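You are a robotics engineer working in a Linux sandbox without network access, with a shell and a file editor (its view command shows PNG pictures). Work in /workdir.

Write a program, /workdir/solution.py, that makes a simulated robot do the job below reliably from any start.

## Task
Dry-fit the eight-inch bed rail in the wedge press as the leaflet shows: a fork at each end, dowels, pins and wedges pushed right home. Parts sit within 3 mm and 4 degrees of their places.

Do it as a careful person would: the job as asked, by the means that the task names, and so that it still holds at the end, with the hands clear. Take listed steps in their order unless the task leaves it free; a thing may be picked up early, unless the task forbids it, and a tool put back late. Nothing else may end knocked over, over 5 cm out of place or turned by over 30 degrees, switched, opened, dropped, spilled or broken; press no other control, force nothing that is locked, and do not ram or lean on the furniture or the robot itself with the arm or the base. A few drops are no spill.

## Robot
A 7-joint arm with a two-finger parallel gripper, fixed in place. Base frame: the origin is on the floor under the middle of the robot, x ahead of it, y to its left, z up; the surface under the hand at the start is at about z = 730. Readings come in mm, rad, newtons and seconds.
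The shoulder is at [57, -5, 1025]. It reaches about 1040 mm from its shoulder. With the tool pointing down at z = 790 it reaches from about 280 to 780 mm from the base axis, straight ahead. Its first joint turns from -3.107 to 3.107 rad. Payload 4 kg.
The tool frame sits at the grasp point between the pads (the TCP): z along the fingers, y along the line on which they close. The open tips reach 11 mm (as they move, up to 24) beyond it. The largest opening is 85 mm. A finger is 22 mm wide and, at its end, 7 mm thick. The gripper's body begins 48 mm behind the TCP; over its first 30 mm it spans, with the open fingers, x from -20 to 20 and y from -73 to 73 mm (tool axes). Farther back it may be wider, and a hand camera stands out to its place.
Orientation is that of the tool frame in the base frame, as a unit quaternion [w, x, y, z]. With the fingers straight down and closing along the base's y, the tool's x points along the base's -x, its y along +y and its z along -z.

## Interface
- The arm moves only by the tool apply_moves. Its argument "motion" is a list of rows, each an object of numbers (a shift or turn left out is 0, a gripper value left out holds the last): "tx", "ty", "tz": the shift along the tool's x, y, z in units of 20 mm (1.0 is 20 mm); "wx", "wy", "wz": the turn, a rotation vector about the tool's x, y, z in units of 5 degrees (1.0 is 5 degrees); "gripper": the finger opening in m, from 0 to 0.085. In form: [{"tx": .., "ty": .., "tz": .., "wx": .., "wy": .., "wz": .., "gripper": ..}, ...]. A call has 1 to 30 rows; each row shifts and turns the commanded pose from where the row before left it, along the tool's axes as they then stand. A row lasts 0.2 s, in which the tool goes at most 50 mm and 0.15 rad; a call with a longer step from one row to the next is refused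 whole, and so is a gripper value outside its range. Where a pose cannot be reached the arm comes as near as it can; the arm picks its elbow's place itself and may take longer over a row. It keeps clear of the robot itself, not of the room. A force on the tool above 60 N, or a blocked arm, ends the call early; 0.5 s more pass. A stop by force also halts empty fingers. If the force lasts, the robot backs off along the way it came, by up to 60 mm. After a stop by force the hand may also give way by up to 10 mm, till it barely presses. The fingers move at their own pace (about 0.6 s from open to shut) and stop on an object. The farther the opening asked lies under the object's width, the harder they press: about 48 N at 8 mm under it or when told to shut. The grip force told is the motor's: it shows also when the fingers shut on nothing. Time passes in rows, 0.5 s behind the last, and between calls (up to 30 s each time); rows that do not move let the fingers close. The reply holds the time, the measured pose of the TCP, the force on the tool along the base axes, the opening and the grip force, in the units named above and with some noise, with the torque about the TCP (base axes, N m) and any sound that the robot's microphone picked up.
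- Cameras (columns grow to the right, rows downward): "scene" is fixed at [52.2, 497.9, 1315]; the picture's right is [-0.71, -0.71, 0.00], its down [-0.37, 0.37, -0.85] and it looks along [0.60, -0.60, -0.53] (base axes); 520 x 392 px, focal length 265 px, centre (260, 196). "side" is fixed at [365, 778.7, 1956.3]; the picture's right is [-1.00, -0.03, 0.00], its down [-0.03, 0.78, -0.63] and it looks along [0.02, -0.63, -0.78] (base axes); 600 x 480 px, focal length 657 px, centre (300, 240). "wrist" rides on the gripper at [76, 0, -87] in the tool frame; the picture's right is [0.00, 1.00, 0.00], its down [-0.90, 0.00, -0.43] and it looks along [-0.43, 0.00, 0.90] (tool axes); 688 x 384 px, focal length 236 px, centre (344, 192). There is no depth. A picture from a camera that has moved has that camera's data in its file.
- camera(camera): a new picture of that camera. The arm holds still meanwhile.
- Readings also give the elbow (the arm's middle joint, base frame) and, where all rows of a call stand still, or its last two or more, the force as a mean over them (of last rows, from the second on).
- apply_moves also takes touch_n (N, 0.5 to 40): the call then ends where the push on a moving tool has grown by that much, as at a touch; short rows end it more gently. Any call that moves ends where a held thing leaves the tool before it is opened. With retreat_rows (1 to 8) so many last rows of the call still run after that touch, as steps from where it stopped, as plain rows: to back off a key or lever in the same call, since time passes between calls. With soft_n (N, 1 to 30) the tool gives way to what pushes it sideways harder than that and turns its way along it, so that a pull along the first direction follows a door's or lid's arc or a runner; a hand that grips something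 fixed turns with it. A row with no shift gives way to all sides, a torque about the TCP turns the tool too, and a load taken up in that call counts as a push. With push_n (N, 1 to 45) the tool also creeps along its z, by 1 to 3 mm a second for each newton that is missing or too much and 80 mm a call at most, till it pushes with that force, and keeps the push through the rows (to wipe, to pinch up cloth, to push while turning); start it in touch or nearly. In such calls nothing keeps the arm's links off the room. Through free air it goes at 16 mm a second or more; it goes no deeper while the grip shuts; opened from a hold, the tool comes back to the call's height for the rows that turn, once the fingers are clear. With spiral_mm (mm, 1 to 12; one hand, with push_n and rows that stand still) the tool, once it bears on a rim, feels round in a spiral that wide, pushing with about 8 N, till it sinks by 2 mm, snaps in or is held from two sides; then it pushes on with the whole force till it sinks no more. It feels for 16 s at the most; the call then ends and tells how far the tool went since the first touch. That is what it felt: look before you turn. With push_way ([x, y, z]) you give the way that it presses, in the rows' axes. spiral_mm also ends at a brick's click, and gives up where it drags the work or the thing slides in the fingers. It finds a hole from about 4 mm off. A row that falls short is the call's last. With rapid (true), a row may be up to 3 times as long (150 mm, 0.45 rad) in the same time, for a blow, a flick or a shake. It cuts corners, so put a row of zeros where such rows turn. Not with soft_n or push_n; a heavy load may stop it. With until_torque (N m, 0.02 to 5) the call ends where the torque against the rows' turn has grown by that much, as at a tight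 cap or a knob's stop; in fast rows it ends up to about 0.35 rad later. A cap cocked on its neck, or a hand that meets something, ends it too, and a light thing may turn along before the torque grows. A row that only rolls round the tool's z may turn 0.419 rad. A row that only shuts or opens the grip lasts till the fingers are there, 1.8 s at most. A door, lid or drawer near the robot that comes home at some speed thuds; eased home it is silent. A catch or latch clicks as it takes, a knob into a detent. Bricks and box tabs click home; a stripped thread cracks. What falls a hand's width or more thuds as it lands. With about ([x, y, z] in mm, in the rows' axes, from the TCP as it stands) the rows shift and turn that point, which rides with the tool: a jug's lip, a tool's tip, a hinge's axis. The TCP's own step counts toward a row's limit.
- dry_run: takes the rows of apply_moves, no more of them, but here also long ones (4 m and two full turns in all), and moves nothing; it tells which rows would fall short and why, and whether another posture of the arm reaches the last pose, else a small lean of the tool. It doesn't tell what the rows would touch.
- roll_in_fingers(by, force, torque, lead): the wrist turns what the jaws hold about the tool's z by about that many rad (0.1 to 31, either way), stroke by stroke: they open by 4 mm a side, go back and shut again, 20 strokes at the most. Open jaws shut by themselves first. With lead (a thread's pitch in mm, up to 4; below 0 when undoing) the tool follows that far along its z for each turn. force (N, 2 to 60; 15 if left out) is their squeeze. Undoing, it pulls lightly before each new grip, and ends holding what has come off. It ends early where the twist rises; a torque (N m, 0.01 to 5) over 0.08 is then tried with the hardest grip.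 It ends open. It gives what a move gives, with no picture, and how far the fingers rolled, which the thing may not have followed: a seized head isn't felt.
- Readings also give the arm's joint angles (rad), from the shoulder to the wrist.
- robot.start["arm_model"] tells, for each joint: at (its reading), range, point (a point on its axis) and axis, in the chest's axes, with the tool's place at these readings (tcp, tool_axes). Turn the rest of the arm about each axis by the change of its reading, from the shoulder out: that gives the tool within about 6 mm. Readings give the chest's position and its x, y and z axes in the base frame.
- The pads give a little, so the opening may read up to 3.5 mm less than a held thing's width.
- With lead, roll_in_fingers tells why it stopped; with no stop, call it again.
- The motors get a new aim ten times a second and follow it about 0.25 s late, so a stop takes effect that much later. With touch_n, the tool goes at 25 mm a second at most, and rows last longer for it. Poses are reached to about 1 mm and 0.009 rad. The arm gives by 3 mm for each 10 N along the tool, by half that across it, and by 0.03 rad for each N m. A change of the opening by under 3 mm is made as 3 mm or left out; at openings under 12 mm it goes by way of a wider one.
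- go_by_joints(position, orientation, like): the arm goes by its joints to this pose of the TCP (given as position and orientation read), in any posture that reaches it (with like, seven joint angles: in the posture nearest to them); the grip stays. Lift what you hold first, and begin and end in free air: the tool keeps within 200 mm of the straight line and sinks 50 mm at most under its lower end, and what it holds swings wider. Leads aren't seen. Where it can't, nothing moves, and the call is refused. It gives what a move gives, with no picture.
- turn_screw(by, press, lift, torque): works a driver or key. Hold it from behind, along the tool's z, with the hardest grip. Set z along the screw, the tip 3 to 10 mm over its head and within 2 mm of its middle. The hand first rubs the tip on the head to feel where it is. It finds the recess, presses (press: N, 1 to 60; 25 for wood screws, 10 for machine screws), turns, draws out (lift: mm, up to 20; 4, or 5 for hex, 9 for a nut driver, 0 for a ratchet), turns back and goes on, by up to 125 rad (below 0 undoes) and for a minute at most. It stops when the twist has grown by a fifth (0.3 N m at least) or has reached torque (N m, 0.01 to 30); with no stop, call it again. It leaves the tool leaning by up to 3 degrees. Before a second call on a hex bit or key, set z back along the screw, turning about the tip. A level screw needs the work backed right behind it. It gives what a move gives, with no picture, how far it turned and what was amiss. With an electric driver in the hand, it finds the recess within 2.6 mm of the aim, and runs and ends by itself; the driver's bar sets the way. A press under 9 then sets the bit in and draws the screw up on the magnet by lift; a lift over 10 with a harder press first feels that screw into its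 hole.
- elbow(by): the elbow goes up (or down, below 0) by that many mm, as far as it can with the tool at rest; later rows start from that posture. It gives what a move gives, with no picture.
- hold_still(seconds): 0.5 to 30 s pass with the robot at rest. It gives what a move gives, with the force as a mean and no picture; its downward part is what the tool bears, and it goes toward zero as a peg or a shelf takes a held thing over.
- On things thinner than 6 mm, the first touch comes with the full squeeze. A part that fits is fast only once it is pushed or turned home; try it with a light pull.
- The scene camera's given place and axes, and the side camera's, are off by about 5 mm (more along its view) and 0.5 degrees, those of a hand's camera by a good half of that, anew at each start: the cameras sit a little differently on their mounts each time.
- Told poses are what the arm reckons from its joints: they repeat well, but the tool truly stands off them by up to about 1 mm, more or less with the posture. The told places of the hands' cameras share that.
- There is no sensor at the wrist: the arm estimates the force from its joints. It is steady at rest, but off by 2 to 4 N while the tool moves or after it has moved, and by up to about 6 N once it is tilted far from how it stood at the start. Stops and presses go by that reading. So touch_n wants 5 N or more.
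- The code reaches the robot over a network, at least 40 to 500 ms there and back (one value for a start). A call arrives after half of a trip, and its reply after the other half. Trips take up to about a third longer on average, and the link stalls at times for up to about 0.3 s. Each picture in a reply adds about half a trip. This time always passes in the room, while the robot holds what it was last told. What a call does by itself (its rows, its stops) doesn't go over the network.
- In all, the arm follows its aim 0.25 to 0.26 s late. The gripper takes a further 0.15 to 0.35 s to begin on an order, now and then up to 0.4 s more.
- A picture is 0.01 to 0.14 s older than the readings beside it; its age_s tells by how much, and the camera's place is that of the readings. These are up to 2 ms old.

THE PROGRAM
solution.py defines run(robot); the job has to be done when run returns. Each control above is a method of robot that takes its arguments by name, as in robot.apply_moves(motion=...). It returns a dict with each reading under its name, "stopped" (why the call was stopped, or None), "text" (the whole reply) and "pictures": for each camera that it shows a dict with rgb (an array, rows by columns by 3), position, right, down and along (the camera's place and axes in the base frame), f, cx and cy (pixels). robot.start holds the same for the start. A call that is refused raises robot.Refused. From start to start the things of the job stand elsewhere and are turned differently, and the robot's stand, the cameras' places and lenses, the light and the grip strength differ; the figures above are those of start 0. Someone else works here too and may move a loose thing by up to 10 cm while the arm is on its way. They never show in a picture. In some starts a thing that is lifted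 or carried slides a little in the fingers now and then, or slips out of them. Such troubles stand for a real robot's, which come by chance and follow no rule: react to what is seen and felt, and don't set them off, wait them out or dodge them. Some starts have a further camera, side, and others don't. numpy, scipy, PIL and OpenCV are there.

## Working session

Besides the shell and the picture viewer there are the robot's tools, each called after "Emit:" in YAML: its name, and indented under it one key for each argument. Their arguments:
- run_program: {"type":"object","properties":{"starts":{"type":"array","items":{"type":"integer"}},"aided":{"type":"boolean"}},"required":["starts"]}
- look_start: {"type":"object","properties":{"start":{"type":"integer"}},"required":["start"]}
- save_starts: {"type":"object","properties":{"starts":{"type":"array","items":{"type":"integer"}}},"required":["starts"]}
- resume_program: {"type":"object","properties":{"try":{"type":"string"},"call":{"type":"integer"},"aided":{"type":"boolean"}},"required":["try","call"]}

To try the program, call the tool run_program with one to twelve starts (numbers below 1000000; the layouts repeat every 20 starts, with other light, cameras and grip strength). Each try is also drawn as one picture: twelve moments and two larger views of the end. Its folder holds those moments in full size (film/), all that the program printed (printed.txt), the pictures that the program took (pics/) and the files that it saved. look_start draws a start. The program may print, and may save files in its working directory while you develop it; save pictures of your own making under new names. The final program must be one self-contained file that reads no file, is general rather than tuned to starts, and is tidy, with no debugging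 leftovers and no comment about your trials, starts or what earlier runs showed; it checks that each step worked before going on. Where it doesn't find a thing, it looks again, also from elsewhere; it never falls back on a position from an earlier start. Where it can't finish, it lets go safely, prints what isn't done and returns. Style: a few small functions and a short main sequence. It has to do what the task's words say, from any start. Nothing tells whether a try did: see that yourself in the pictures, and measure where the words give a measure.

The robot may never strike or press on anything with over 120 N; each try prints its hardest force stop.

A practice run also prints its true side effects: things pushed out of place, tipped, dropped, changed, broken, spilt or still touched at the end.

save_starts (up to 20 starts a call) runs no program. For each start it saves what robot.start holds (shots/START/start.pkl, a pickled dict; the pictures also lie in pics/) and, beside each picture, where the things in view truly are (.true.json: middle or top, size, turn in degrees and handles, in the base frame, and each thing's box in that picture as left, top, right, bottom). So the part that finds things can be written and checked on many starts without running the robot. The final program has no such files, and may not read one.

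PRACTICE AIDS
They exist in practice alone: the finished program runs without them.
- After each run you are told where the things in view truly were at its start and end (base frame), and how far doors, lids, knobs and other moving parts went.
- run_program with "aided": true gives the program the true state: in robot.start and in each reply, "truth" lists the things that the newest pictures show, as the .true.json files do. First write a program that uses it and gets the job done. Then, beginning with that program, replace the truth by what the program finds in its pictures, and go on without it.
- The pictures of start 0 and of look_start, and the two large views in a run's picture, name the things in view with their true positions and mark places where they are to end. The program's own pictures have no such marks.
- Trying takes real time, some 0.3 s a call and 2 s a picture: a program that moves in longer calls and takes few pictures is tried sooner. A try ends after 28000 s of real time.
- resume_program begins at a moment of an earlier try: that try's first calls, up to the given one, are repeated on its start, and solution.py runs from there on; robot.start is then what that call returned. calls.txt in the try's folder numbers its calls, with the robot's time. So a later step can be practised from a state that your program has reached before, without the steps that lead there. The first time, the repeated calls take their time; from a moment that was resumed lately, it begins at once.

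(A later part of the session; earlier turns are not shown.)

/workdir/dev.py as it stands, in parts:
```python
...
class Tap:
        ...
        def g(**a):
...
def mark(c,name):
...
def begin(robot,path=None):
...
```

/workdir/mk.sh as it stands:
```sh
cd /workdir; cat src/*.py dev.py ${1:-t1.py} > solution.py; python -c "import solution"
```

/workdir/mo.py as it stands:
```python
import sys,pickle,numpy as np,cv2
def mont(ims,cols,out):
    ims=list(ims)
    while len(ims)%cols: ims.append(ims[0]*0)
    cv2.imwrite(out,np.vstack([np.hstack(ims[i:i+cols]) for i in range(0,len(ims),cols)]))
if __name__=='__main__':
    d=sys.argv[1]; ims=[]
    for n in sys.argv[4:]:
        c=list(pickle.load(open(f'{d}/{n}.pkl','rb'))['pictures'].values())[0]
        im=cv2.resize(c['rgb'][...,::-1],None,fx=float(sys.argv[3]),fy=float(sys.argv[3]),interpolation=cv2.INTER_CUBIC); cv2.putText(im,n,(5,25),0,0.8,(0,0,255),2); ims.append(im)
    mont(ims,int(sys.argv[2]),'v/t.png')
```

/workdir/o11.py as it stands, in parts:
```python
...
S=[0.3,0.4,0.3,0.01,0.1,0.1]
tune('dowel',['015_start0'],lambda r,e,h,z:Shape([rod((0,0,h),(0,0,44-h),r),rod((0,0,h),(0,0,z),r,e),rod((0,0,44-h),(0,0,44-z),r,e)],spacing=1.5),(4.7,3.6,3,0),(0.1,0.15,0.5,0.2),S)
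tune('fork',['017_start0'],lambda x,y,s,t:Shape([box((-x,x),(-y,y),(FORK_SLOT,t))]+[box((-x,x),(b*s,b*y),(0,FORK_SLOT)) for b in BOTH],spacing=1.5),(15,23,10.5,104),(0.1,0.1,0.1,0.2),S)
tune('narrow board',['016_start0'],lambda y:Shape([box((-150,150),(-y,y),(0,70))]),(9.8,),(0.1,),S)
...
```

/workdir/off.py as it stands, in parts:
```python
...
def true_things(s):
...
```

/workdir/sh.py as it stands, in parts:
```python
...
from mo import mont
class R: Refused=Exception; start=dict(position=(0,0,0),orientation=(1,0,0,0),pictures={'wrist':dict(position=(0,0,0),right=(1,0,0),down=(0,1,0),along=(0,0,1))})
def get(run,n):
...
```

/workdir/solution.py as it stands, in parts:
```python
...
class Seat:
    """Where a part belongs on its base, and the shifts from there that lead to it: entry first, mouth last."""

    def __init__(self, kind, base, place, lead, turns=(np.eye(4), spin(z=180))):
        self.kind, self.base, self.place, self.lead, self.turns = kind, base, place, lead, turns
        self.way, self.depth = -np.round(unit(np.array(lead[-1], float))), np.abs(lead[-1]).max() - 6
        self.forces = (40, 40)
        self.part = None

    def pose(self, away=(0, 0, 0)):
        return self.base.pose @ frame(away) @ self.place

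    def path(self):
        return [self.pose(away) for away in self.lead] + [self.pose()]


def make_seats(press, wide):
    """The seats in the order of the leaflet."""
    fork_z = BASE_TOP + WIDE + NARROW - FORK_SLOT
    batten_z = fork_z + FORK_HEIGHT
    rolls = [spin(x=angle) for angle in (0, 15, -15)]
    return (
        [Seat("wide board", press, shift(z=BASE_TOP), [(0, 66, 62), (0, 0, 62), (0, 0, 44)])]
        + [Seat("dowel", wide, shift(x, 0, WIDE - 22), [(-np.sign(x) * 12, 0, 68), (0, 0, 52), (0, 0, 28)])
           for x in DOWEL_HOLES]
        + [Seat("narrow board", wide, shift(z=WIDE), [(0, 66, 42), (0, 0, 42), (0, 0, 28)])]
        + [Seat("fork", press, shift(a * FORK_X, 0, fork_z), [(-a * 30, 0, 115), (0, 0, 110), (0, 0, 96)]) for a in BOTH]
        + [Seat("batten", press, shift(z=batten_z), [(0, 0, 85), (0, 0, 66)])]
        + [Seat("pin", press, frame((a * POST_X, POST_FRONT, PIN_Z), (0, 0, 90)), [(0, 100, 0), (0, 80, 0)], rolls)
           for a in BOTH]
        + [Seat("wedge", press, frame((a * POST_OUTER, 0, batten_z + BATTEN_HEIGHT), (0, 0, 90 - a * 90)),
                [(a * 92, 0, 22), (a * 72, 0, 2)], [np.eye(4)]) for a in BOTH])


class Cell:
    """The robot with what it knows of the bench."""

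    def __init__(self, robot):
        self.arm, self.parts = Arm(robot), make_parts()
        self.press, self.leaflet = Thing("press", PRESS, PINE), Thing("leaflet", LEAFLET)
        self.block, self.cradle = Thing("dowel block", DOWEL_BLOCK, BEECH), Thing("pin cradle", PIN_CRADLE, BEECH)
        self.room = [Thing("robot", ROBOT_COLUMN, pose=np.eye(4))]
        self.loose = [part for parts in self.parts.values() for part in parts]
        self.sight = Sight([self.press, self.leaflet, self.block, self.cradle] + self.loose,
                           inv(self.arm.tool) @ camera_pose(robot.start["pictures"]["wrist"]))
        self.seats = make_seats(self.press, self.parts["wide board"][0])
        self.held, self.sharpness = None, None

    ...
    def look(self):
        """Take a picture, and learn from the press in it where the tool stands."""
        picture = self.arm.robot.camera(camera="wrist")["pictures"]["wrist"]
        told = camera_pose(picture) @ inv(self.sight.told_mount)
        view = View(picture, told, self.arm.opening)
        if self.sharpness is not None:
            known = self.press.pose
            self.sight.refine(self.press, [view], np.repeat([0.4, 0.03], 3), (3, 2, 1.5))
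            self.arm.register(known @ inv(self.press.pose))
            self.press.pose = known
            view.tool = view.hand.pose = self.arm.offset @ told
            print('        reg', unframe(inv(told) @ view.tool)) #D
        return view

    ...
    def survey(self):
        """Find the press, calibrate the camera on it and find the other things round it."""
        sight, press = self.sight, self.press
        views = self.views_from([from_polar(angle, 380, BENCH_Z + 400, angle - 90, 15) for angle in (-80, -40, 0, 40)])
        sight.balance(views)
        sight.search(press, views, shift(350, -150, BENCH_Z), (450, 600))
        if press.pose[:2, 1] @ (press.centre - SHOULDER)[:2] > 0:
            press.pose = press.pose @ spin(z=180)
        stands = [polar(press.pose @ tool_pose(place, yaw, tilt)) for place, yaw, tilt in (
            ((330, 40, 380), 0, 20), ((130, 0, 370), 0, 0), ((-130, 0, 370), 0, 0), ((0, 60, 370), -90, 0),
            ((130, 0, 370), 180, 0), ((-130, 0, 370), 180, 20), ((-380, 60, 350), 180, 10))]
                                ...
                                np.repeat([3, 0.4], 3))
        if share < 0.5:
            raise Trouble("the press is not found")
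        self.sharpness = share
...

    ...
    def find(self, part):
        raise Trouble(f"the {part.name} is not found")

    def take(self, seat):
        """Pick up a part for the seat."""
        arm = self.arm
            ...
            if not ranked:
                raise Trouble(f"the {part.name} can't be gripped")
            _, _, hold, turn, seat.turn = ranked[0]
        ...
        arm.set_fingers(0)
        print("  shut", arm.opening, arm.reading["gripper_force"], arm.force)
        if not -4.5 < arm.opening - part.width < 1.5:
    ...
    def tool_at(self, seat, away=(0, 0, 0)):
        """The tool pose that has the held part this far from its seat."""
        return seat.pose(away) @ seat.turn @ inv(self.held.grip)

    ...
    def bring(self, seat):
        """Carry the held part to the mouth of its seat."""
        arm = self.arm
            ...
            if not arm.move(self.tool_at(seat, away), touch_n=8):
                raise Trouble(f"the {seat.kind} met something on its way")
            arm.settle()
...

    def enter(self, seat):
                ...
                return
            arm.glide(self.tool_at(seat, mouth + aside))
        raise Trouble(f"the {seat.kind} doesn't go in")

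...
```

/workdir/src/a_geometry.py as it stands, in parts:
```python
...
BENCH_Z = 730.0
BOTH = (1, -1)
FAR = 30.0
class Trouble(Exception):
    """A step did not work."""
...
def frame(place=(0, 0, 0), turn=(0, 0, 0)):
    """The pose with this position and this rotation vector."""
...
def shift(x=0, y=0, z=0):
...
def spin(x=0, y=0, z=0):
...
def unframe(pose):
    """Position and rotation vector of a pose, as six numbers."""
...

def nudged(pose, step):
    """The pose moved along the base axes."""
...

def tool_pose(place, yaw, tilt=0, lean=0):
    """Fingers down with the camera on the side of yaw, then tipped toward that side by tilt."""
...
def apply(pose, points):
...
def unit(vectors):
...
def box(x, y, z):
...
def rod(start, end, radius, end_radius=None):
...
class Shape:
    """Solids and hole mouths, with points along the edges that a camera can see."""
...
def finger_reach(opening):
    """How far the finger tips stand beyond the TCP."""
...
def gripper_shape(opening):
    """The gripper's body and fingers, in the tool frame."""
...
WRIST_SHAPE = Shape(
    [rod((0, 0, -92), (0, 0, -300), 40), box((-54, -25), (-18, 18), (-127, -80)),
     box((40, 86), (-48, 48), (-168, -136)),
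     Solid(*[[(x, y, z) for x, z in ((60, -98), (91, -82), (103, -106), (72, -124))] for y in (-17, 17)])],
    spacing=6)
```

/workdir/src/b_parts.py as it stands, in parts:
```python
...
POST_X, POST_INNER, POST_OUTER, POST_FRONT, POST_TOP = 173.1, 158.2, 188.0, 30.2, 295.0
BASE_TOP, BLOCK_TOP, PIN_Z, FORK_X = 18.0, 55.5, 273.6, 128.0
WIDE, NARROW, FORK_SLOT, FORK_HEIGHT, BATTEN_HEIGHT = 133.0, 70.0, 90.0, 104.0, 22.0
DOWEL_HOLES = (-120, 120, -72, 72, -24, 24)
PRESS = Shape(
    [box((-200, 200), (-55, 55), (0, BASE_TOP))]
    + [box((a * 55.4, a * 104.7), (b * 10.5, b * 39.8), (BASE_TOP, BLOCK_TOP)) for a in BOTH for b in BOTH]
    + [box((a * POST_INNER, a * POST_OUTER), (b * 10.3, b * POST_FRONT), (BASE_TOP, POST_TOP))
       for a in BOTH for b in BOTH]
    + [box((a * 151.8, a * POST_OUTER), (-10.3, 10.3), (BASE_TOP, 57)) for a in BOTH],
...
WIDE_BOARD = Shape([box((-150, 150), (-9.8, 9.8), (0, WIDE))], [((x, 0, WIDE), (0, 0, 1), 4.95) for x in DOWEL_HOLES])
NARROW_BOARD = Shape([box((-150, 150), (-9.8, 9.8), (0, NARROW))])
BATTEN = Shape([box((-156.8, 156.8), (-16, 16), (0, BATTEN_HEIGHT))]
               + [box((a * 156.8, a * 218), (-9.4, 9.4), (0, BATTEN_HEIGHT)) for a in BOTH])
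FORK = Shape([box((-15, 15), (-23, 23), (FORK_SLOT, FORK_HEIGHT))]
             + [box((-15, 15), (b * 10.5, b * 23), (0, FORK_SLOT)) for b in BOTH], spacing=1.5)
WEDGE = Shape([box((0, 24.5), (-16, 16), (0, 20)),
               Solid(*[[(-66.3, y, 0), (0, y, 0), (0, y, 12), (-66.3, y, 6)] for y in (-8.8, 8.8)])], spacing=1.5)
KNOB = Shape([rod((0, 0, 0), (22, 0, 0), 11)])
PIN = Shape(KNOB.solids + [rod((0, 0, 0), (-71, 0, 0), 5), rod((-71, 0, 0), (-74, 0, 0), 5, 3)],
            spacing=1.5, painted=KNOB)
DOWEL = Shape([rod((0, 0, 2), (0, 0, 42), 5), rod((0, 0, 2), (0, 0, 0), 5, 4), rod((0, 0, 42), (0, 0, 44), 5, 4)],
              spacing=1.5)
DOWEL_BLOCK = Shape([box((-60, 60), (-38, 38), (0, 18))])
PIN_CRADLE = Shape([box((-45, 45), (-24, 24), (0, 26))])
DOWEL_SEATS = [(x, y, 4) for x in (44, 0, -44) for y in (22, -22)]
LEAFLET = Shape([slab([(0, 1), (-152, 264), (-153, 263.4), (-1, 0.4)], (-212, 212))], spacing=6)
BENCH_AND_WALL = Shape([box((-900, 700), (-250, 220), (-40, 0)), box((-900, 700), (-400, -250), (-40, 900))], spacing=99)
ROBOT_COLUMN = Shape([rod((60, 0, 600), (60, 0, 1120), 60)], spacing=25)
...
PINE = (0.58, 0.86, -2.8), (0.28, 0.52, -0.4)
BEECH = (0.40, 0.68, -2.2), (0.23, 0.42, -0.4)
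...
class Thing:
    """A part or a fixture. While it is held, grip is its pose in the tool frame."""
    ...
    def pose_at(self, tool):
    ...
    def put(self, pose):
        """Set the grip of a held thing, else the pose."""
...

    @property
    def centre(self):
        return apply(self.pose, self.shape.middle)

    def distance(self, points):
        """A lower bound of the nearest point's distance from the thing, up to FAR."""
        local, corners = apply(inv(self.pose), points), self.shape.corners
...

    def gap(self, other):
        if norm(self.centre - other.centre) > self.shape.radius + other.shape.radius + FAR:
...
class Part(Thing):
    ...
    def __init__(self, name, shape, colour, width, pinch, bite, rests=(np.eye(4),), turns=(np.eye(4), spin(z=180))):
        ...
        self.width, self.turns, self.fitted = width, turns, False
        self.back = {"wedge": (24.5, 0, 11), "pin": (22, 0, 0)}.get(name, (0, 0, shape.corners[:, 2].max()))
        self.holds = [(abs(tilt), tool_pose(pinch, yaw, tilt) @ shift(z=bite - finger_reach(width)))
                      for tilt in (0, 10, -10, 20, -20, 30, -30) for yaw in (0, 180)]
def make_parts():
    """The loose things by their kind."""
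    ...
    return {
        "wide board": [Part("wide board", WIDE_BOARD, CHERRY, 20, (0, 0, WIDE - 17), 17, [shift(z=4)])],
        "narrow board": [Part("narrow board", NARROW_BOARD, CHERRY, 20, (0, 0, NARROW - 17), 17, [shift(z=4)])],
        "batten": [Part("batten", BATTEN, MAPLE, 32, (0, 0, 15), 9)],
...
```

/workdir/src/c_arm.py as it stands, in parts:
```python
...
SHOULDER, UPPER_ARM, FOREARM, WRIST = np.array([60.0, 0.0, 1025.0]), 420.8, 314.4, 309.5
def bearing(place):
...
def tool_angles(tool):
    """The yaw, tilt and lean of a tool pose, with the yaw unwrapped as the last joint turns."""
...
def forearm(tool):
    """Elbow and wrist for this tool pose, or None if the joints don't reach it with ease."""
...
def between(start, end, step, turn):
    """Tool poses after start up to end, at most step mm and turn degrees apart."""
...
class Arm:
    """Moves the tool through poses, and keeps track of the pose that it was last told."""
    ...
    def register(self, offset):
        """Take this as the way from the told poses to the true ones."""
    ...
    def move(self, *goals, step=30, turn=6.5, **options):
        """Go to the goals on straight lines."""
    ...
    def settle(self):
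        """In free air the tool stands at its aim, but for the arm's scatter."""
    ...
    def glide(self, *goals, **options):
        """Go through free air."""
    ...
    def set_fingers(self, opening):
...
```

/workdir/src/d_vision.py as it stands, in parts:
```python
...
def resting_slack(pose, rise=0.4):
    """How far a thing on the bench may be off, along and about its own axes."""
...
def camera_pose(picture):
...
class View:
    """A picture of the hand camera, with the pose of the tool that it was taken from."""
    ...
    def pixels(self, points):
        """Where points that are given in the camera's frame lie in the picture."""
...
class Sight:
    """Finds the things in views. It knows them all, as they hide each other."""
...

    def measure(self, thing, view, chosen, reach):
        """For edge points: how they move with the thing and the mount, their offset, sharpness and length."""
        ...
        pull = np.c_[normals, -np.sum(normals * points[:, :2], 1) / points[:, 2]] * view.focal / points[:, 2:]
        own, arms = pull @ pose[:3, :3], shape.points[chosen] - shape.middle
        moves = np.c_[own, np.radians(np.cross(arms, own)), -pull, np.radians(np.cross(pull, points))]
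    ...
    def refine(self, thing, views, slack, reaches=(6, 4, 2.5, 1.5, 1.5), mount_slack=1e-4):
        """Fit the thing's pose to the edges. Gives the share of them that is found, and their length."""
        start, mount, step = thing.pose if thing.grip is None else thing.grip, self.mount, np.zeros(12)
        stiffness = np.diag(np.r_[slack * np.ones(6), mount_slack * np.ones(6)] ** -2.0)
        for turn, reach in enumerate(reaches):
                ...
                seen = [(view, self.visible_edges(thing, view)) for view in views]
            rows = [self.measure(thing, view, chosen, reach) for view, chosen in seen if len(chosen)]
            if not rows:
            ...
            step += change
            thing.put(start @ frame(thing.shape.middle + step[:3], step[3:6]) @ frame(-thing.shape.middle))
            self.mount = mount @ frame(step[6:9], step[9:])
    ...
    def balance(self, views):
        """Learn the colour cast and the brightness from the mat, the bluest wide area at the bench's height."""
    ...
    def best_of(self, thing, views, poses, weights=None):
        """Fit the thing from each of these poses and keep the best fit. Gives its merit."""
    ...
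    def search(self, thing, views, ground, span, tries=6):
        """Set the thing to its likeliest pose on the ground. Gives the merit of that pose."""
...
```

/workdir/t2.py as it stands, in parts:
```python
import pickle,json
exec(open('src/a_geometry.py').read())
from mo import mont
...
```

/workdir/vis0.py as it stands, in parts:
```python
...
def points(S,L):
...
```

```bash
cd /workdir; python - <<'E'
p='src/b_parts.py'; s=open(p).read()
s=s.replace("NARROW_BOARD = Shape([box((-150, 150), (-9.8, 9.8), (0, NARROW))])","NARROW_BOARD = Shape([box((-150, 150), (-9.7, 9.7), (0, NARROW))])")
s=s.replace("FORK = Shape([box((-15, 15), (-23, 23), (FORK_SLOT, FORK_HEIGHT))]\n             + [box((-15, 15), (b * 10.5, b * 23)","FORK = Shape([box((-14.7, 14.7), (-23, 23), (FORK_SLOT, FORK_HEIGHT))]\n             + [box((-14.7, 14.7), (b * 10.6, b * 23)")
s=s.replace("box((0, 24.5), (-16, 16), (0, 20))","box((0, 24), (-16, 16), (0, 20))")
s=s.replace("KNOB = Shape([rod((0, 0, 0), (22, 0, 0), 11)])","KNOB = Shape([rod((0, 0, 0), (22.3, 0, 0), 10.7)])")
s=s.replace("rod((0, 0, 0), (-71, 0, 0), 5), rod((-71, 0, 0), (-74, 0, 0), 5, 3)","rod((0, 0, 0), (-69, 0, 0), 4.9), rod((-69, 0, 0), (-72.5, 0, 0), 4.9, 3)")
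s=s.replace("""DOWEL = Shape([rod((0, 0, 2), (0, 0, 42), 5), rod((0, 0, 2), (0, 0, 0), 5, 4), rod((0, 0, 42), (0, 0, 44), 5, 4)],
              spacing=1.5)""","""DOWEL = Shape([rod((0, 0, 3), (0, 0, 41), 4.65), rod((0, 0, 3), (0, 0, 0.2), 4.65, 3.2),
               rod((0, 0, 41), (0, 0, 43.8), 4.65, 3.2)], spacing=1.5)""")
s=s.replace('''    def gap(self, other):''','''    @property
    def pivot(self):
        """The point in its own frame that the thing is likeliest to turn about."""
        return self.shape.middle if self.grip is None else apply(inv(self.grip), (0, 0, 14))

    def gap(self, other):''')
s=s.replace('{"wedge": (24.5, 0, 11), "pin": (22, 0, 0)}','{"wedge": (25.3, 0, 11), "pin": (23.5, 0, 0)}')
open(p,'w').write(s)
p='src/d_vision.py'; s=open(p).read()
s=s.replace("def measure(self, thing, view, chosen, reach):","def measure(self, thing, view, chosen, reach, pivot):")
s=s.replace("shape.points[chosen] - shape.middle","shape.points[chosen] - pivot")
s=s.replace("self.measure(thing, view, chosen, reach)","self.measure(thing, view, chosen, reach, pivot)")
s=s.replace("        stiffness = np.diag(np.r_[slack","        pivot, stiffness = thing.pivot, np.diag(np.r_[slack")
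s=s.replace("thing.put(start @ frame(thing.shape.middle + step[:3], step[3:6]) @ frame(-thing.shape.middle))","thing.put(start @ frame(pivot + step[:3], step[3:6]) @ frame(-pivot))")
open(p,'w').write(s)
p='src/a_geometry.py'; s=open(p).read()
a=s.index("def nudged"); b=s.index("def tool_pose")
s=s[:a]+s[b:]
open(p,'w').write(s)
E
cat > src/e_plan.py <<'E'

# ---------------------------------------------------------------- planning

def polar(tool):
    return np.r_[bearing(tool[:3, 3]), norm((tool[:3, 3] - SHOULDER)[:2]), tool[2, 3], tool_angles(tool)]


def from_polar(angle, radius, z, yaw, tilt=0, lean=0):
    return tool_pose(apply(frame((*SHOULDER[:2], z), (0, 0, angle)), (radius, 0, 0)), yaw, tilt, lean)


def raised(tool, z, upright=False):
    """The reachable pose at this height that is nearest to being straight over the tool."""
    angle, radius, _, yaw, tilt, lean = polar(tool)
    for r in np.linspace(radius, 430, int(abs(radius - 430) / 15) + 2):
        pose = from_polar(angle, r, z, yaw, *(() if upright else (tilt, lean)))
        if forearm(pose) is not None and forearm(shift(z=8) @ pose) is not None:
            break
    return pose


def arc(start, end):
    """Poses on a way round the robot, without the start."""
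    a, b = polar(start), polar(end)
    return [from_polar(*v) for v in np.linspace(a, b, int(abs(b[0] - a[0]) / 15) + 2)[1:]]


class Space:
    """The room between obstacles, for the hand at some opening and what it holds."""

    def __init__(self, obstacles, opening, held=None):
        self.obstacles, self.hand, self.held = obstacles, gripper_shape(round(opening)), held

    def gap(self, tool):
        """The least distance of the obstacles from the hand, the forearm and the held thing."""
        joints = forearm(tool)
        if joints is None:
            return -FAR
        bodies = [Thing("hand", self.hand, pose=tool), Thing("wrist", WRIST_SHAPE, pose=tool)]
        if self.held is not None:
            bodies.append(Thing(self.held.name, self.held.shape, pose=self.held.pose_at(tool)))
        link = np.linspace(*joints, 12)
        return min([body.gap(thing) for thing in self.obstacles for body in bodies]
                   + [thing.shape.distance(apply(inv(thing.pose), link)).min() - 50
                      for thing in self.obstacles if thing.shape in (PRESS, LEAFLET)])

    def clear(self, poses, margin):
        steps = [p for a, b in zip(poses, poses[1:]) for p in between(a, b, 14, 4)]
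        return all(self.gap(pose) > margin for k in (7, 3, 5, 1, 6, 2, 4, 0) for pose in steps[k::8])

    def climb(self, tool, z, margin):
        """A way from the tool up to this height, straight or after a step aside, or None."""
        least = min(margin, self.gap(tool) - 1)
        steps = [(0, 0)] + list(itertools.product((25, 60), (180, 135, -135, 90, -90, 45, -45, 0)))
        for (distance, angle), upright in itertools.product(steps, (False, True)):
            aside = frame(apply(spin(z=bearing(tool[:3, 3]) + angle), (distance, 0, 0))) @ tool
            way = [tool, aside, raised(aside, z, upright)]
            if self.gap(way[-1]) > margin and self.clear(way, least):
                return way
        return None

    def route(self, start, goal, floor):
        """Poses that lead to the goal and cross over as low as may be, but not under the floor."""
        for margin in (20, 12, 6, 3):
            for z in np.arange(max(start[2, 3], goal[2, 3], floor), BENCH_Z + 500, 35):
                up = self.climb(start, z, margin)
                down = up and self.climb(goal, z, margin)
                if down and self.clear(up[-1:] + arc(up[-1], down[-1]), margin):
                    return up + up[-1:] + arc(up[-1], down[-1]) + down[::-1]
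        raise Trouble("there is no clear way for the arm")

    def cost(self, poses):
        """How awkward these poses are: tight, or with the last joint turned far."""
        gap = min(map(self.gap, poses)) if all(map(forearm, poses)) else -FAR
        twist = abs(tool_angles(poses[0])[0] - bearing(poses[0][:3, 3]))
        return 3 * (8 - min(gap, 8)) + twist / 100 if gap > 1 else np.inf


def best_hold(part, seat, obstacles):
    """The way to hold the part that best suits where it lies and its seat: cost, hold and its two turns."""
    at_pick, at_seat = Space(obstacles, part.width + 14), Space(obstacles, part.width + 8)
    best = (np.inf, None, None, None)
    for penalty, hold in part.holds:
        if penalty >= best[0]:
            break
        picks = [at_pick.cost([tool, tool @ shift(z=-25), tool @ shift(z=-45), shift(z=45) @ tool])
                 for tool in (part.pose @ turn @ hold for turn in part.turns)]
        places = [at_seat.cost([pose @ turn @ hold for pose in seat.path()]) for turn in seat.turns]
        if penalty + min(picks) + min(places) < best[0]:
            best = penalty + min(picks) + min(places), hold, part.turns[np.argmin(picks)], seat.turns[np.argmin(places)]
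    return best
E
sed -i 's/self.holds = \[(abs(tilt), tool_pose/self.holds = [(abs(tilt) \/ 2, tool_pose/' src/b_parts.py
cat > src/f_job.py <<'E'

# ---------------------------------------------------------------- the job

PECKS = ((0, 0), (0.9, 0), (-0.9, 0), (0, 1.2), (0, -1.2), (1.8, 0), (-1.8, 0))


class Seat:
    """Where a part belongs on its base, and the shifts from there that lead to it: entry first, mouth last."""

    def __init__(self, kind, base, place, lead, turns=(np.eye(4), spin(z=180))):
        self.kind, self.base, self.place, self.lead, self.turns = kind, base, place, np.array(lead, float), turns
        self.way, self.depth = -np.round(unit(self.lead[-1])), np.abs(self.lead[-1]).max() - 6
        self.part, self.turn = None, np.eye(4)

    def pose(self, away=(0, 0, 0)):
        return self.base.pose @ frame(away) @ self.place

    def path(self):
        return [self.pose(away) for away in self.lead] + [self.pose()]

    def offset(self, pose):
        """How a part at this pose stands off the seat, along and about the base's axes."""
        place = frame(self.place[:3, 3])
        return unframe(inv(self.base.pose @ place) @ pose @ inv(self.place @ self.turn) @ place)


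def make_seats(press, wide):
    """The seats in the order of the leaflet."""
    fork_z = BASE_TOP + WIDE + NARROW - FORK_SLOT
    batten_z = fork_z + FORK_HEIGHT
    rolls = [spin(x=angle) for angle in (0, 15, -15)]
    return (
        [Seat("wide board", press, shift(z=BASE_TOP), [(0, 66, 62), (0, 0, 62), (0, 0, 44)])]
        + [Seat("dowel", wide, shift(x, 0, WIDE - 22), [(-np.sign(x) * 12, 0, 62), (0, 0, 28)]) for x in DOWEL_HOLES]
        + [Seat("narrow board", wide, shift(z=WIDE), [(0, 66, 42), (0, 0, 42), (0, 0, 28)])]
        + [Seat("fork", press, shift(a * FORK_X, 0, fork_z), [(-a * 30, 0, 115), (0, 0, 96)]) for a in BOTH]
        + [Seat("batten", press, shift(z=batten_z), [(0, 0, 85), (0, 0, 66)])]
        + [Seat("pin", press, frame((a * POST_X, POST_FRONT, PIN_Z), (0, 0, 90)), [(0, 100, 0), (0, 79, 0)], rolls)
           for a in BOTH]
        + [Seat("wedge", press, frame((a * POST_OUTER, 0, batten_z + BATTEN_HEIGHT), (0, 0, 90 - a * 90)),
                [(a * 92, 0, 22), (a * 72, 0, 2)], [np.eye(4)]) for a in BOTH])


class Cell:
    """The robot with what it knows of the bench."""

    def __init__(self, robot):
        self.arm, self.parts = Arm(robot), make_parts()
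        self.press, self.leaflet = Thing("press", PRESS, PINE), Thing("leaflet", LEAFLET)
        self.block, self.cradle = Thing("dowel block", DOWEL_BLOCK, BEECH), Thing("pin cradle", PIN_CRADLE, BEECH)
        self.room = [Thing("robot", ROBOT_COLUMN, pose=np.eye(4))]
        self.loose = [part for parts in self.parts.values() for part in parts]
        self.sight = Sight([self.press, self.leaflet, self.block, self.cradle] + self.loose,
                           inv(self.arm.tool) @ camera_pose(robot.start["pictures"]["wrist"]))
        self.seats = make_seats(self.press, self.parts["wide board"][0])
        self.held, self.sharpness = None, None

    def obstacles(self, *but):
        return [t for t in self.room + self.sight.things if t.pose is not None and t.grip is None and t not in but]

    def space(self):
        return Space(self.obstacles(), self.arm.opening, self.held)

    def look(self):
        """Take a picture, and learn from the press in it where the tool stands."""
        picture = self.arm.robot.camera(camera="wrist")["pictures"]["wrist"]
        told = camera_pose(picture) @ inv(self.sight.told_mount)
        view = View(picture, told, self.arm.opening)
        if self.sharpness is not None:
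            known = self.press.pose
            self.sight.refine(self.press, [view], np.repeat([0.4, 0.03], 3), (3, 2, 1.5))
            self.arm.register(known @ inv(self.press.pose))
            self.press.pose = known
            view.tool = view.hand.pose = self.arm.offset @ told
            print('        reg', unframe(inv(told) @ view.tool)) #D
        return view

    def travel(self, goal, floor=BENCH_Z + 170):
        self.arm.glide(*self.space().route(self.arm.aim, goal, floor))

    def views_from(self, poses):
        views = []
        for pose in poses:
            self.arm.glide(*arc(self.arm.aim, pose))
            views.append(self.look())
        return views

    def survey(self):
        """Find the press, calibrate the camera on it and find the other things round it."""
        sight, press = self.sight, self.press
        views = self.views_from([from_polar(angle, 380, BENCH_Z + 400, angle - 90, 15) for angle in (-80, -40, 0, 40)])
        sight.balance(views)
        sight.search(press, views, shift(350, -150, BENCH_Z), (450, 600))
        if press.pose[:2, 1] @ (press.centre - SHOULDER)[:2] > 0:
            press.pose = press.pose @ spin(z=180)
        stands = [polar(press.pose @ tool_pose(place, yaw, tilt)) for place, yaw, tilt in (
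            ((330, 40, 380), 0, 20), ((130, 0, 370), 0, 0), ((-130, 0, 370), 0, 0), ((0, 60, 370), -90, 0),
            ((130, 0, 370), 180, 0), ((-130, 0, 370), 180, 20), ((-380, 60, 350), 180, 10))]
        views += self.views_from([from_polar(angle, np.clip(r, 330, 560), *rest) for angle, r, *rest in stands])
        share, _ = sight.refine(press, views, np.array([10, 10, 1, 0.2, 0.2, 5]), (10, 8, 6, 5, 4, 3, 2.5, 1.5, 1.5),
                                np.repeat([3, 0.4], 3))
        if share < 0.5:
            raise Trouble("the press is not found")
        self.sharpness = share
        self.room.append(Thing("bench", BENCH_AND_WALL, pose=press.pose))
        sight.best_of(self.leaflet, views, [press.pose @ shift(x, -80) for x in range(-520, -300, 12)])
        for thing in [self.block, self.cradle] + [part for part in self.loose if part.name != "dowel"]:
            merit = sight.search(thing, views, press.pose @ shift(-50), (600, 300))
            print("  found", thing.name, round(merit / share, 2), unframe(inv(press.pose) @ thing.pose)) #D
            self.block.hides_others = self.cradle.hides_others = False
        for dowel, place in zip(self.parts["dowel"], DOWEL_SEATS):
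            dowel.pose = self.block.pose @ frame(place)

    def sees(self, part, view):
        """Refit a part where it was seen last. Tells whether it is there, or None if the view can't tell."""
        before = part.pose
        share, length = self.sight.refine(part, [view], resting_slack(before, 0.2))
        print("   sees", self.arm.robot.n, part.name, round(share / self.sharpness, 2), round(length), unframe(inv(before) @ part.pose)) #D
        if share > 0.5 * self.sharpness and length > 20:
            return True
        part.pose = before
        return False if length > 20 else None

    def find(self, part):
        """Look for a part that is not where it was seen last."""
        place = apply(inv(self.press.pose), part.centre) * (1, 1, 0)
        self.travel(raised(self.arm.aim, BENCH_Z + 360, True))
        part.pose, views = None, []
        for x, y, yaw in ((70, 0, 0), (0, 60, -90), (-70, 0, 180)):
            self.travel(raised(self.press.pose @ tool_pose(place + (x, y, 0), yaw), BENCH_Z + 360))
            views.append(self.look())
        merit = self.sight.search(part, views, self.press.pose @ frame(place), (170 + part.shape.radius,) * 2)
        print("  find", part.name, round(merit / self.sharpness, 2), part.pose is not None and unframe(inv(self.press.pose) @ part.pose)) #D
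        if merit < 0.45 * self.sharpness:
            raise Trouble(f"the {part.name} is not found")

    def approach(self, part, seat):
        """Set the open fingers round the part. Gives the hold, or None if the part has to be looked for."""
        arm = self.arm
        cost, hold, turn, seat.turn = best_hold(part, seat, self.obstacles(part))
        if hold is None:
            raise Trouble(f"the {part.name} can't be gripped")
        part.pose = part.pose @ turn
        print("  hold", part.name, round(cost, 1), tool_angles(part.pose @ hold)) #D
        arm.set_fingers(part.width + 14)
        near = part.pose @ hold @ shift(z=-45)
        ways = (self.space().climb(near, max(near[2, 3] + 50, BENCH_Z + 170), margin) for margin in (20, 12, 6, 3))
        self.travel(next(filter(None, ways), [near])[-1])
        if not self.sees(part, self.look()):
            return None
        self.travel(part.pose @ hold @ shift(z=-45), 0)
        if not self.sees(part, self.look()):
            return None
        if arm.move(part.pose @ hold @ shift(z=-25), part.pose @ hold, touch_n=10):
            return hold
        arm.glide(arm.aim @ shift(z=-40))
        return None

    def take(self, seat):
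        """Pick up a part for the seat."""
        arm = self.arm
        part = seat.part = next(part for part in self.parts[seat.kind] if not part.fitted)
        hold = self.approach(part, seat)
        if hold is None:
            raise Trouble(f"the {part.name} is not where it was")
        arm.set_fingers(0)
        print("  shut", arm.opening, arm.reading["gripper_force"], arm.force) #D
        if not -4.5 < arm.opening - part.width < 1.5:
            arm.set_fingers(part.width + 14)
            arm.glide(arm.aim @ shift(z=-45))
            raise Trouble(f"the fingers missed the {part.name}")
        view = self.look()
        grip = unframe(hold @ inv(view.tool) @ part.pose)
        part.grip, self.held = inv(hold) @ frame(grip[:3] * (1, 0, 1), grip[3:] * (0, 1, 0)), part
        arm.glide(shift(z=20) @ arm.aim, step=10)
        arm.glide(shift(z=25) @ arm.aim)
        self.check_grip()

    def check_grip(self):
        """See how the part sits in the fingers."""
        part, before = self.held, self.held.grip
        if self.arm.opening < part.width - 4.5:
            raise Trouble(f"the {part.name} has slipped out")
        view, pivot = self.look(), frame(part.pivot)
        free, _ = self.sight.refine(part, [view], np.array([2, 0.4, 3, 0.01, 3, 0.1]), (10, 8, 6, 4, 2.5, 1.5, 1.5))
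        slid, part.grip = part.grip, before
        share, length = self.sight.refine(part, [view], np.array([0.2, 0.3, 0.2, 0.01, 0.05, 0.1]), (2.5, 1.5, 1.5))
        print("   grip", self.arm.robot.n, part.name, round(share, 2), round(length), unframe(inv(before @ pivot) @ part.grip @ pivot), 'free', round(free, 2), unframe(inv(before @ pivot) @ slid @ pivot), self.arm.opening) #D
        if free > share + 0.12:
            print("  SLID") #D
            part.grip = slid
        return view

    def tool_at(self, seat, away=(0, 0, 0)):
        """The tool pose that has the held part this far from its seat."""
        return seat.pose(away) @ seat.turn @ inv(self.held.grip)

    def bring(self, seat):
        """Carry the held part to the mouth of its seat."""
        arm = self.arm
        self.travel(self.tool_at(seat, seat.lead[0]))
        for away in seat.lead[1:]:
            self.check_grip()
            if not arm.move(self.tool_at(seat, away), touch_n=8):
                raise Trouble(f"the {seat.kind} met something on its way")
            arm.settle()

    def enter(self, seat):
        """Feel the held part into its seat, as far as it goes with ease."""
        arm, mouth = self.arm, seat.lead[-1]
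        across = np.eye(3)[seat.way == 0][::-1]
        for peck in PECKS:
            view = self.check_grip()
            if seat.base is not self.press:
                before = seat.base.pose #D
                r = \
                self.sight.refine(seat.base, [view], np.array([0.5, 0.4, 0.1, 0.05, 0.02, 0.05]), (2.5, 1.5, 1.5))
                print("   base", np.array(r), unframe(inv(before) @ seat.base.pose)) #D
            aside = peck @ across
            print("  mouth", seat.offset(view.tool @ self.held.grip) - np.r_[mouth, 0, 0, 0]) #D
            if arm.move(self.tool_at(seat, mouth + aside), self.tool_at(seat, mouth + aside + 12 * seat.way), step=1.5, touch_n=8):
                arm.move(self.tool_at(seat, mouth * (seat.way == 0) * 0.5 + aside * 0.5 + 2.5 * seat.way), touch_n=9)
            off = seat.offset(arm.tool @ self.held.grip)
            print("  in", seat.kind, peck, off, arm.force, str(arm.reading["stopped"])[:20]) #D
            if -off[:3] @ seat.way < seat.depth - 5:
                return
            arm.glide(self.tool_at(seat, mouth + aside))
        raise Trouble(f"the {seat.kind} doesn't go in")

    def let_go(self, seat):
        arm, part = self.arm, self.held
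        arm.set_fingers(part.width + 8)
        part.pose, part.grip, part.fitted, self.held = arm.tool @ part.grip, None, True, None
        arm.glide(arm.aim @ shift(z=-30))

    def press_home(self, seat):
        """Push the part with the shut fingers, step by step, until it goes no farther."""
        arm, part = self.arm, seat.part
        home, way = seat.pose() @ seat.turn, seat.base.pose[:3, :3] @ seat.way
        left = -seat.offset(part.pose)[:3] @ seat.way
        poke = arm.aim.copy()
        poke[:3, 3] = apply(home, part.back) - (0 if seat.way[2] else 11) * way
        poke = poke @ shift(z=(0 if seat.way[2] else 7) - finger_reach(0))
        before = frame(-(left + 6) * way) @ poke
        arm.glide(shift(z=max(0, arm.aim[2, 3] - before[2, 3])) @ before)
        arm.set_fingers(0)
        arm.glide(before)
        rest, lefts = arm.force, [99, 99]
        for over in np.arange(4 - left, 30, 3):
            moved = arm.move(frame(over * way) @ poke, step=5)
            force, lefts = (rest - arm.force) @ way, lefts + [(poke - arm.tool)[:3, 3] @ way]
            print("  press", round(over, 1), "left", round(lefts[-1], 1), "F", round(force, 1), unframe(inv(poke) @ arm.tool)) #D
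            if not moved or force > 46 or (lefts[-1] < 2 and lefts[-2] - lefts[-1] < 0.4 and force > 15):
                break
        arm.move(frame(-8 * way) @ poke)
        arm.glide(shift(z=30) @ arm.aim)
        part.pose = frame(-max(lefts[-1] - 1, 0) * way) @ home

    def check_seat(self, seat):
        part = seat.part
        share, length = self.sight.refine(part, [self.look()], np.array([2, 1, 0.4, 0.1, 0.3, 0.3]))
        print("  seated", self.arm.robot.n, part.name, round(share, 2), round(length), seat.offset(part.pose)) #D
        if part.name != "wide board":
            part.pose = seat.pose() @ seat.turn

    def complete(self, seat):
        for _ in range(4):
            try:
                if self.held is None:
                    self.take(seat)
                self.bring(seat)
                self.enter(seat)
                break
            except Trouble as trouble:
                print("  TROUBLE", self.arm.robot.n, trouble, self.arm.opening) #D
                part = seat.part
                if self.held is not None and self.arm.opening < part.width - 4.5:
                    part.pose, part.grip, self.held = self.arm.tool @ part.grip, None, None
                if self.held is None:
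                    self.find(part)
        else:
            raise Trouble(f"the {seat.kind} is not fitted")
        self.let_go(seat)
        if seat.kind in ("dowel", "pin", "wedge"):
            self.press_home(seat)
        self.check_seat(seat)
E
sed -i 's/^                r = \\$/                r = \\/' src/f_job.py
cat >> dev.py <<'E'
TN={'wide cherry board':'wide board','narrow cherry board':'narrow board','shouldered batten':'batten','walnut fork':'fork','steel pin':'pin','red wedge':'wedge','fluted dowel':'dowel'}
_look2=Cell.look
def look(c):
    v=_look2(c); tr=c.arm.robot.last.get('truth')
    if tr and c.sharpness is not None and all(p.pose is not None for p in c.parts['dowel']):
        tr=tr['things'] if isinstance(tr,dict) else tr
        for t in tr:
            k=TN.get(t['name'])
            if not k: continue
            cand=[(np.array(t['centre'])-apply(p.pose_at(v.tool),p.shape.middle),p) for p in c.parts[k] if p.pose is not None]
            if not cand: print('   TRUE lost',t); continue
            d,p=min(cand,key=lambda x:norm(x[0]))
            if p.grip is not None: print('   true held',c.arm.robot.n,k,v.tool[:3,:3].T@d,'tilt',t['tilt'])
            elif norm(d)>4: print('   TRUE off',c.arm.robot.n,k,d,t['yaw'],t['tilt'],t['foot_top_z'])
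    return v
Cell.look=look
E
cat > t1.py <<'E'
def run(robot):
    c=begin(robot); c.survey(); mark(c,0); print('sharp',c.sharpness)
    try:
        for i,s in enumerate(c.seats):
            c.complete(s); mark(c,i+1)
    except Trouble as t: print('GAVE UP',t); mark(c,'x')
    for i in range(12): print('.'*100)
E
sh mk.sh
cat > o12.py <<'E'
from sh import *
from off import true_things
import sys
rng=np.random.default_rng(0)
for s in map(int,sys.argv[1:]):
    c=Cell(Tap(R)); th=true_things(s); P=c.press.pose=th[0].pose; c.block.pose=th[1].pose; c.cradle.pose=th[2].pose; c.leaflet.pose=P@shift(-410,-80)
    c.room.append(Thing("bench",BENCH_AND_WALL,pose=P))
    for t in th[3:]:
        k=TN[t.name]
        if k!='dowel': next(p for p in c.parts[k] if p.pose is None).pose=t.pose
    for d,pl in zip(c.parts['dowel'],DOWEL_SEATS): d.pose=c.block.pose@frame(pl)
    aim=from_polar(-60,450,1080,-150); out=[]; t0=time.time()
    for seat in c.seats:
        part=next(p for p in c.parts[seat.kind] if not p.fitted)
        if part.pose is None: out.append('none'); part.fitted=True; continue
        cost,hold,turn,seat.turn=best_hold(part,seat,c.obstacles(part))
        msg=f'{part.name[:3]}{cost:.0f}'
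        if hold is not None:
            part.pose=part.pose@turn; g=part.pose@hold
            try:
                Space(c.obstacles(),part.width+14).route(aim,g@shift(z=-45),900); part.grip=inv(hold)
                msg+='>' ; Space(c.obstacles(part),part.width,part).route(shift(z=45)@g,seat.path()[0]@seat.turn@hold,900); msg=msg[:-1]
            except Trouble: msg+='!ROUTE'
            aim=seat.pose()@seat.turn@hold@shift(z=-35)
        part.grip=None; part.pose=seat.pose()@(seat.turn if hold is not None else np.eye(4)); part.fitted=True; out.append(msg)
    print(s,' '.join(out),round(time.time()-t0),flush=True)
E
(python o12.py 0 1 2 3 4 5 6 7 8 9 > a.txt 2>&1 & python o12.py 10 11 12 13 14 15 16 17 18 19 > b.txt 2>&1; wait); cat a.txt b.txt
```

```text
0 wid1 dow22 dow23 dow7 dow7 dow6 dow6 nar1 for1 for1 bat20 pin17 pin17 wed33 wed15 14
1 wid1 dow23 dow23 dow7 dow7 dow6 dow6 nar38 for1 for1 bat12 pin17 pin17 wedinf wedinf 14
2 wid1 dow23 dow23>!ROUTE dow6 dow7 dow6 dow6 nar1 for1 for1 bat3 pin16 pin16 wed17 wed15 14
3 wid1 dow23 dow23>!ROUTE dow6 dow7 dow6 dow6 nar1 for6 for6 bat3 pin16 pin17 wed15 wedinf 13
4 wid1 dow23 dow23 dow7 dow7 dow6 dow6 nar1 for25 for1 bat3 pin17 pin17 wed32 wedinf 13
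5 wid1 dow23 dow23 dow6 dow7 dow6 dow6 nar1 for1 for1 bat7 pin17 pin16 wed15 wed20 13
6 wid1 dow23 dow24 dow6 dow7 dow6 dow7 nar1 for1 for1 bat12 pin17 pin17 wed15 wed15 13
7 wid1 dow23 dow23 dow7 dow7 dow6 dow6 nar1 for17 for1 bat20 pin17 pin17 wed15 wedinf 13
8 wid1 dow22 dow24>!ROUTE dow6 dow7 dow6 dow6 nar1 for1 for16 bat2 pin16 pin17 wed16 wedinf 13
9 wid1 dow23 dow23>!ROUTE dow7 dow7 dow6 dow7 nar1 for1 for1 bat3 pin16 pin17 wedinf wedinf 13
10 wid1 dow22 dow23 dow6 dow7 dow6 dow6 nar1 for1 for1 bat11 pin17 pin17 wed15 wed16 13
11 wid1 dow23 dow24 dow7 dow7 dow6 dow6 nar2 forinf for1 bat25 pin17 pin17 wed15 wed15 15
12 wid1 dow23 dow23>!ROUTE dow6 dow7 dow6 dow6 nar2 forinf for1 bat3 pin16 pin16 wed28 wedinf 14
13 wid1 dow22 dow23 dow7 dow7 dow6 dow6 nar1 for1 for1 bat12 pin17 pin17 wedinf wedinf 12
14 wid1 dow23 dow23 dow7 dow6 dow6 dow6 nar1 for1 for1 bat27 pin17 pin17 wedinf wed33 13
15 wid1 dow22 dow23 dow7 dow7 dow6 dow6 nar1 for6 for1 bat27 pin17 pin17 wedinf wed17 12
16 wid1 dow22 dow23 dow7 dow7 dow6 dow6 nar1 for1 for1 bat12 pin17 pin17 wed15 wedinf 12
17 wid1 dow23 dow24>!ROUTE dow6!ROUTE dow7 dow6 dow6 nar1>!ROUTE for11 for16 bat2 pin16 pin17 wedinf wedinf 18
18 wid1 dow23 dow23 dow7 dow7 dow6 dow6 nar8 for19 for1 bat3 pin16 pin17 wed45 wed30 13
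19 wid1 dow23 dow23>!ROUTE dow6 dow7 dow6 dow6 nar1 for1 for1 bat12 pin16 pin16 wed16 wedinf 14
```

```bash
cd /workdir; cat > o13.py <<'E'
from sh import *
from off import true_things
for s in range(20):
    th=true_things(s); P=th[0].pose; o=f'{s:2d} P{polar(P@spin(x=180))[[0,1]].round()} {unframe(P)[5]:.0f} '
    for k in ('red wedge','walnut fork','shouldered batten','narrow cherry board'):
        o+=' | '+' '.join(str(unframe(inv(P)@t.pose)[[0,1,5]].round().astype(int).tolist()).replace(' ','') for t in th if t.name==k)
    print(o)
E
python o13.py
```

```text
 0 P[ -9. 412.] 90  | [66,99,8] [-146,113,161] | [-403,71,38] [-432,-17,-157] | [-20,199,-180] | [289,22,-90]
 1 P[-46. 425.] 45  | [104,98,8] [-22,84,2] | [-400,47,157] [-390,-40,-178] | [86,181,9] | [206,-70,-139]
 2 P[-40. 526.] 45  | [143,113,-20] [-158,125,175] | [-436,67,-160] [-430,-27,-178] | [25,184,-180] | [289,22,-90]
 3 P[-51. 528.] 45  | [89,118,-178] [-200,98,69] | [-439,48,-170] [-436,-28,177] | [20,180,179] | [289,22,-90]
 4 P[-46. 425.] 45  | [102,101,0] [-57,95,-175] | [-434,90,-156] [-429,22,168] | [-2,162,-177] | [290,23,-90]
 5 P[-40. 476.] 45  | [114,115,-7] [-58,105,179] | [-409,69,-162] [-407,-32,-169] | [-43,191,3] | [290,23,-90]
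 6 P[  4. 458.] 90  | [9,107,1] [-182,126,145] | [-426,151,176] [-421,32,-162] | [-2,198,179] | [289,22,-90]
 7 P[ -2. 407.] 90  | [104,101,33] [-159,104,-172] | [-431,63,162] [-446,-7,168] | [2,178,-176] | [289,22,-90]
 8 P[-13. 520.] 90  | [156,115,169] [-89,104,-169] | [-436,120,162] [-423,-2,152] | [19,186,-180] | [289,22,-90]
 9 P[-52. 478.] 45  | [97,98,-2] [-119,97,175] | [-376,42,175] [-434,59,157] | [21,167,175] | [410,-18,-91]
10 P[-18. 375.] 90  | [33,103,155] [-145,104,27] | [-432,103,-165] [-426,-3,-174] | [-14,163,-179] | [289,22,-90]
11 P[ -2. 407.] 90  | [177,129,27] [-172,118,156] | [-424,101,-174] [-399,36,176] | [43,191,-179] | [59,-157,-7]
12 P[-40. 526.] 45  | [58,101,9] [-77,101,-21] | [-419,38,173] [-415,-30,-178] | [12,196,-180] | [47,-131,-172]
13 P[ -9. 412.] 90  | [-86,92,-164] [-157,79,-24] | [-436,34,163] [-384,-31,-104] | [36,163,-178] | [289,22,-90]
14 P[ -2. 357.] 90  | [112,98,-10] [-19,100,-9] | [-402,62,-159] [-391,-27,-168] | [-24,162,-180] | [289,22,-90]
15 P[-10. 363.] 90  | [29,88,-145] [-123,108,10] | [-406,37,141] [-432,-34,169] | [12,188,-177] | [289,22,-90]
16 P[ -9. 412.] 90  | [40,112,-175] [-149,109,-173] | [-425,44,-108] [-384,-26,-157] | [-4,182,177] | [289,22,-90]
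17 P[-60. 596.] 45  | [141,96,1] [-88,102,177] | [-443,70,-171] [-388,-23,-170] | [10,170,-176] | [289,22,-90]
18 P[ -8. 462.] 90  | [138,104,7] [-117,105,-174] | [-436,117,-167] [-420,47,-176] | [18,162,179] | [153,-87,-162]
19 P[-40. 526.] 45  | [26,116,157] [-168,87,-138] | [-445,52,173] [-376,-20,-180] | [-4,180,-179] | [289,22,-90]
```

```bash
cd /workdir; sed -e 's/except Trouble: msg+=.*/except Trouble:\n                sp=Space(c.obstacles(part),part.width,part) if part.grip is not None else Space(c.obstacles(),part.width+14); a,b=(shift(z=45)@g,seat.path()[0]@seat.turn@hold) if part.grip is not None else (aim,g@shift(z=-45))\n                print(msg,polar(a),polar(b),sp.gap(a),sp.gap(b),[(round(sp.gap(raised(a,z)),1),round(sp.gap(raised(b,z)),1),round(polar(raised(b,z))[1])) for z in range(int(b[2,3]),1230,35)])/' o12.py > o14.py; python o14.py 2 17 | sed 's/np.float64//g'
```

```text
dow23> [ -76.46  468.54  830.97 -135.    -20.     -0.  ] [-51.48 528.13 972.97  45.   -20.    -0.  ] 30.0 29.51776691392333 [(30.0, (29.2), 528), (30.0, (29.1), 528), (30.0, (29.1), 528), (30.0, 30.0, 528), (30.0, 30.0, 528), (30.0, 30.0, 528), (-30.0, 30.0, 528), (-30.0, 30.0, 486)]
2 wid1 dow23 dow23> dow6 dow7 dow6 dow6 nar1 for1 for1 bat3 pin16 pin16 wed17 wed15 16
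dow24> [ -89.8   629.92  830.97 -165.    -20.     -0.  ] [-69.31 630.9  972.97  45.   -20.    -0.  ] 29.557324034918032 29.517766913923445 [(30.0, (29.2), 631), (30.0, (29.1), 631), (30.0, (29.1), 631), (30.0, 30.0, 631), (30.0, 30.0, 631), (30.0, 30.0, 617), (30.0, 30.0, 588), (-30.0, 30.0, 559)]
dow6 [-69.31 630.92 943.86  45.   -20.    -0.  ] [-94.95 630.77 832.   -75.     0.    -0.  ] 14.972981872406411 30.0 [((-6.8), 30.0, 631), ((2.2), 30.0, 631), ((2.2), 30.0, 631), ((15.0), 30.0, 631), ((29.1), 30.0, 631), ((29.1), 30.0, 631), ((29.1), 30.0, 631), (30.0, 30.0, 616), (30.0, 30.0, 588), (30.0, 30.0, 559), (30.0, 30.0, 516), (30.0, 30.0, 444)]
nar1> [-31.62 568.38 842.8  -45.    -0.    -0.  ] [ -58.81  660.04  982.8  -135.      0.     -0.  ] 30.0 26.09999999999984 [(30.0, (26.1), 660), (30.0, (12.1), 646), (30.0, (1.3), 631), (30.0, (2.2), 617), (30.0, 30.0, 588), (30.0, 30.0, 545), (30.0, 30.0, 502), (30.0, 30.0, 430)]
17 wid1 dow23 dow24> dow6 dow7 dow6 dow6 nar1> for11 for16 bat2 pin16 pin17 wedinf wedinf 20
```

```bash
cd /workdir; cat > o15.py <<'E'
from sh import *
ims=[]
for run,n,z in (('017_start0',401,40),('015_start0',2,0),('015_start0',8,0),('015_start0',10,0),('015_start0',22,0)):
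    c,v,p=get(run,n); c0=get('017_start0',401)[0]; P=c0.press.pose
    S=2 if z else 1
    X,Y=np.meshgrid(np.arange(200,500,1/S) if z else np.arange(-700,600.),np.arange(250,-250,-1/S) if z else np.arange(300,-350,-1.))
    pts=apply(inv(v.tool@c0.sight.mount)@P,np.stack([X,Y,np.full_like(X,z)],-1)); m=v.pixels(pts).astype(np.float32)
    im=cv2.remap(p['rgb'][...,::-1],m[...,0],m[...,1],cv2.INTER_LINEAR); ims.append(im)
a=ims[0]; b=np.zeros_like(ims[1])
for i in ims[1:]: b=np.where(b.sum(2,keepdims=True)>120,b,i)
for x in range(-700,600,100): cv2.line(b,(x+700,0),(x+700,650),(0,255,0),1); cv2.putText(b,str(x),(x+702,12),0,0.4,(0,255,255))
for y in range(-300,300,100): cv2.line(b,(0,300-y),(1300,300-y),(0,255,0),1); cv2.putText(b,str(y),(2,298-y),0,0.4,(0,255,255))
for x in range(200,500,50): cv2.line(a,(2*x-400,0),(2*x-400,1000),(0,255,0),1); cv2.putText(a,str(x),(2*x-398,200),0,0.4,(0,255,255))
for y in range(-250,250,50): cv2.line(a,(0,500-2*y),(600,500-2*y),(0,255,0),1); cv2.putText(a,str(y),(2,498-2*y),0,0.4,(0,255,255))
cv2.imwrite('v/t.png',np.hstack([a[150:800],b]))
E
python o15.py
```

```text
(no output)
```

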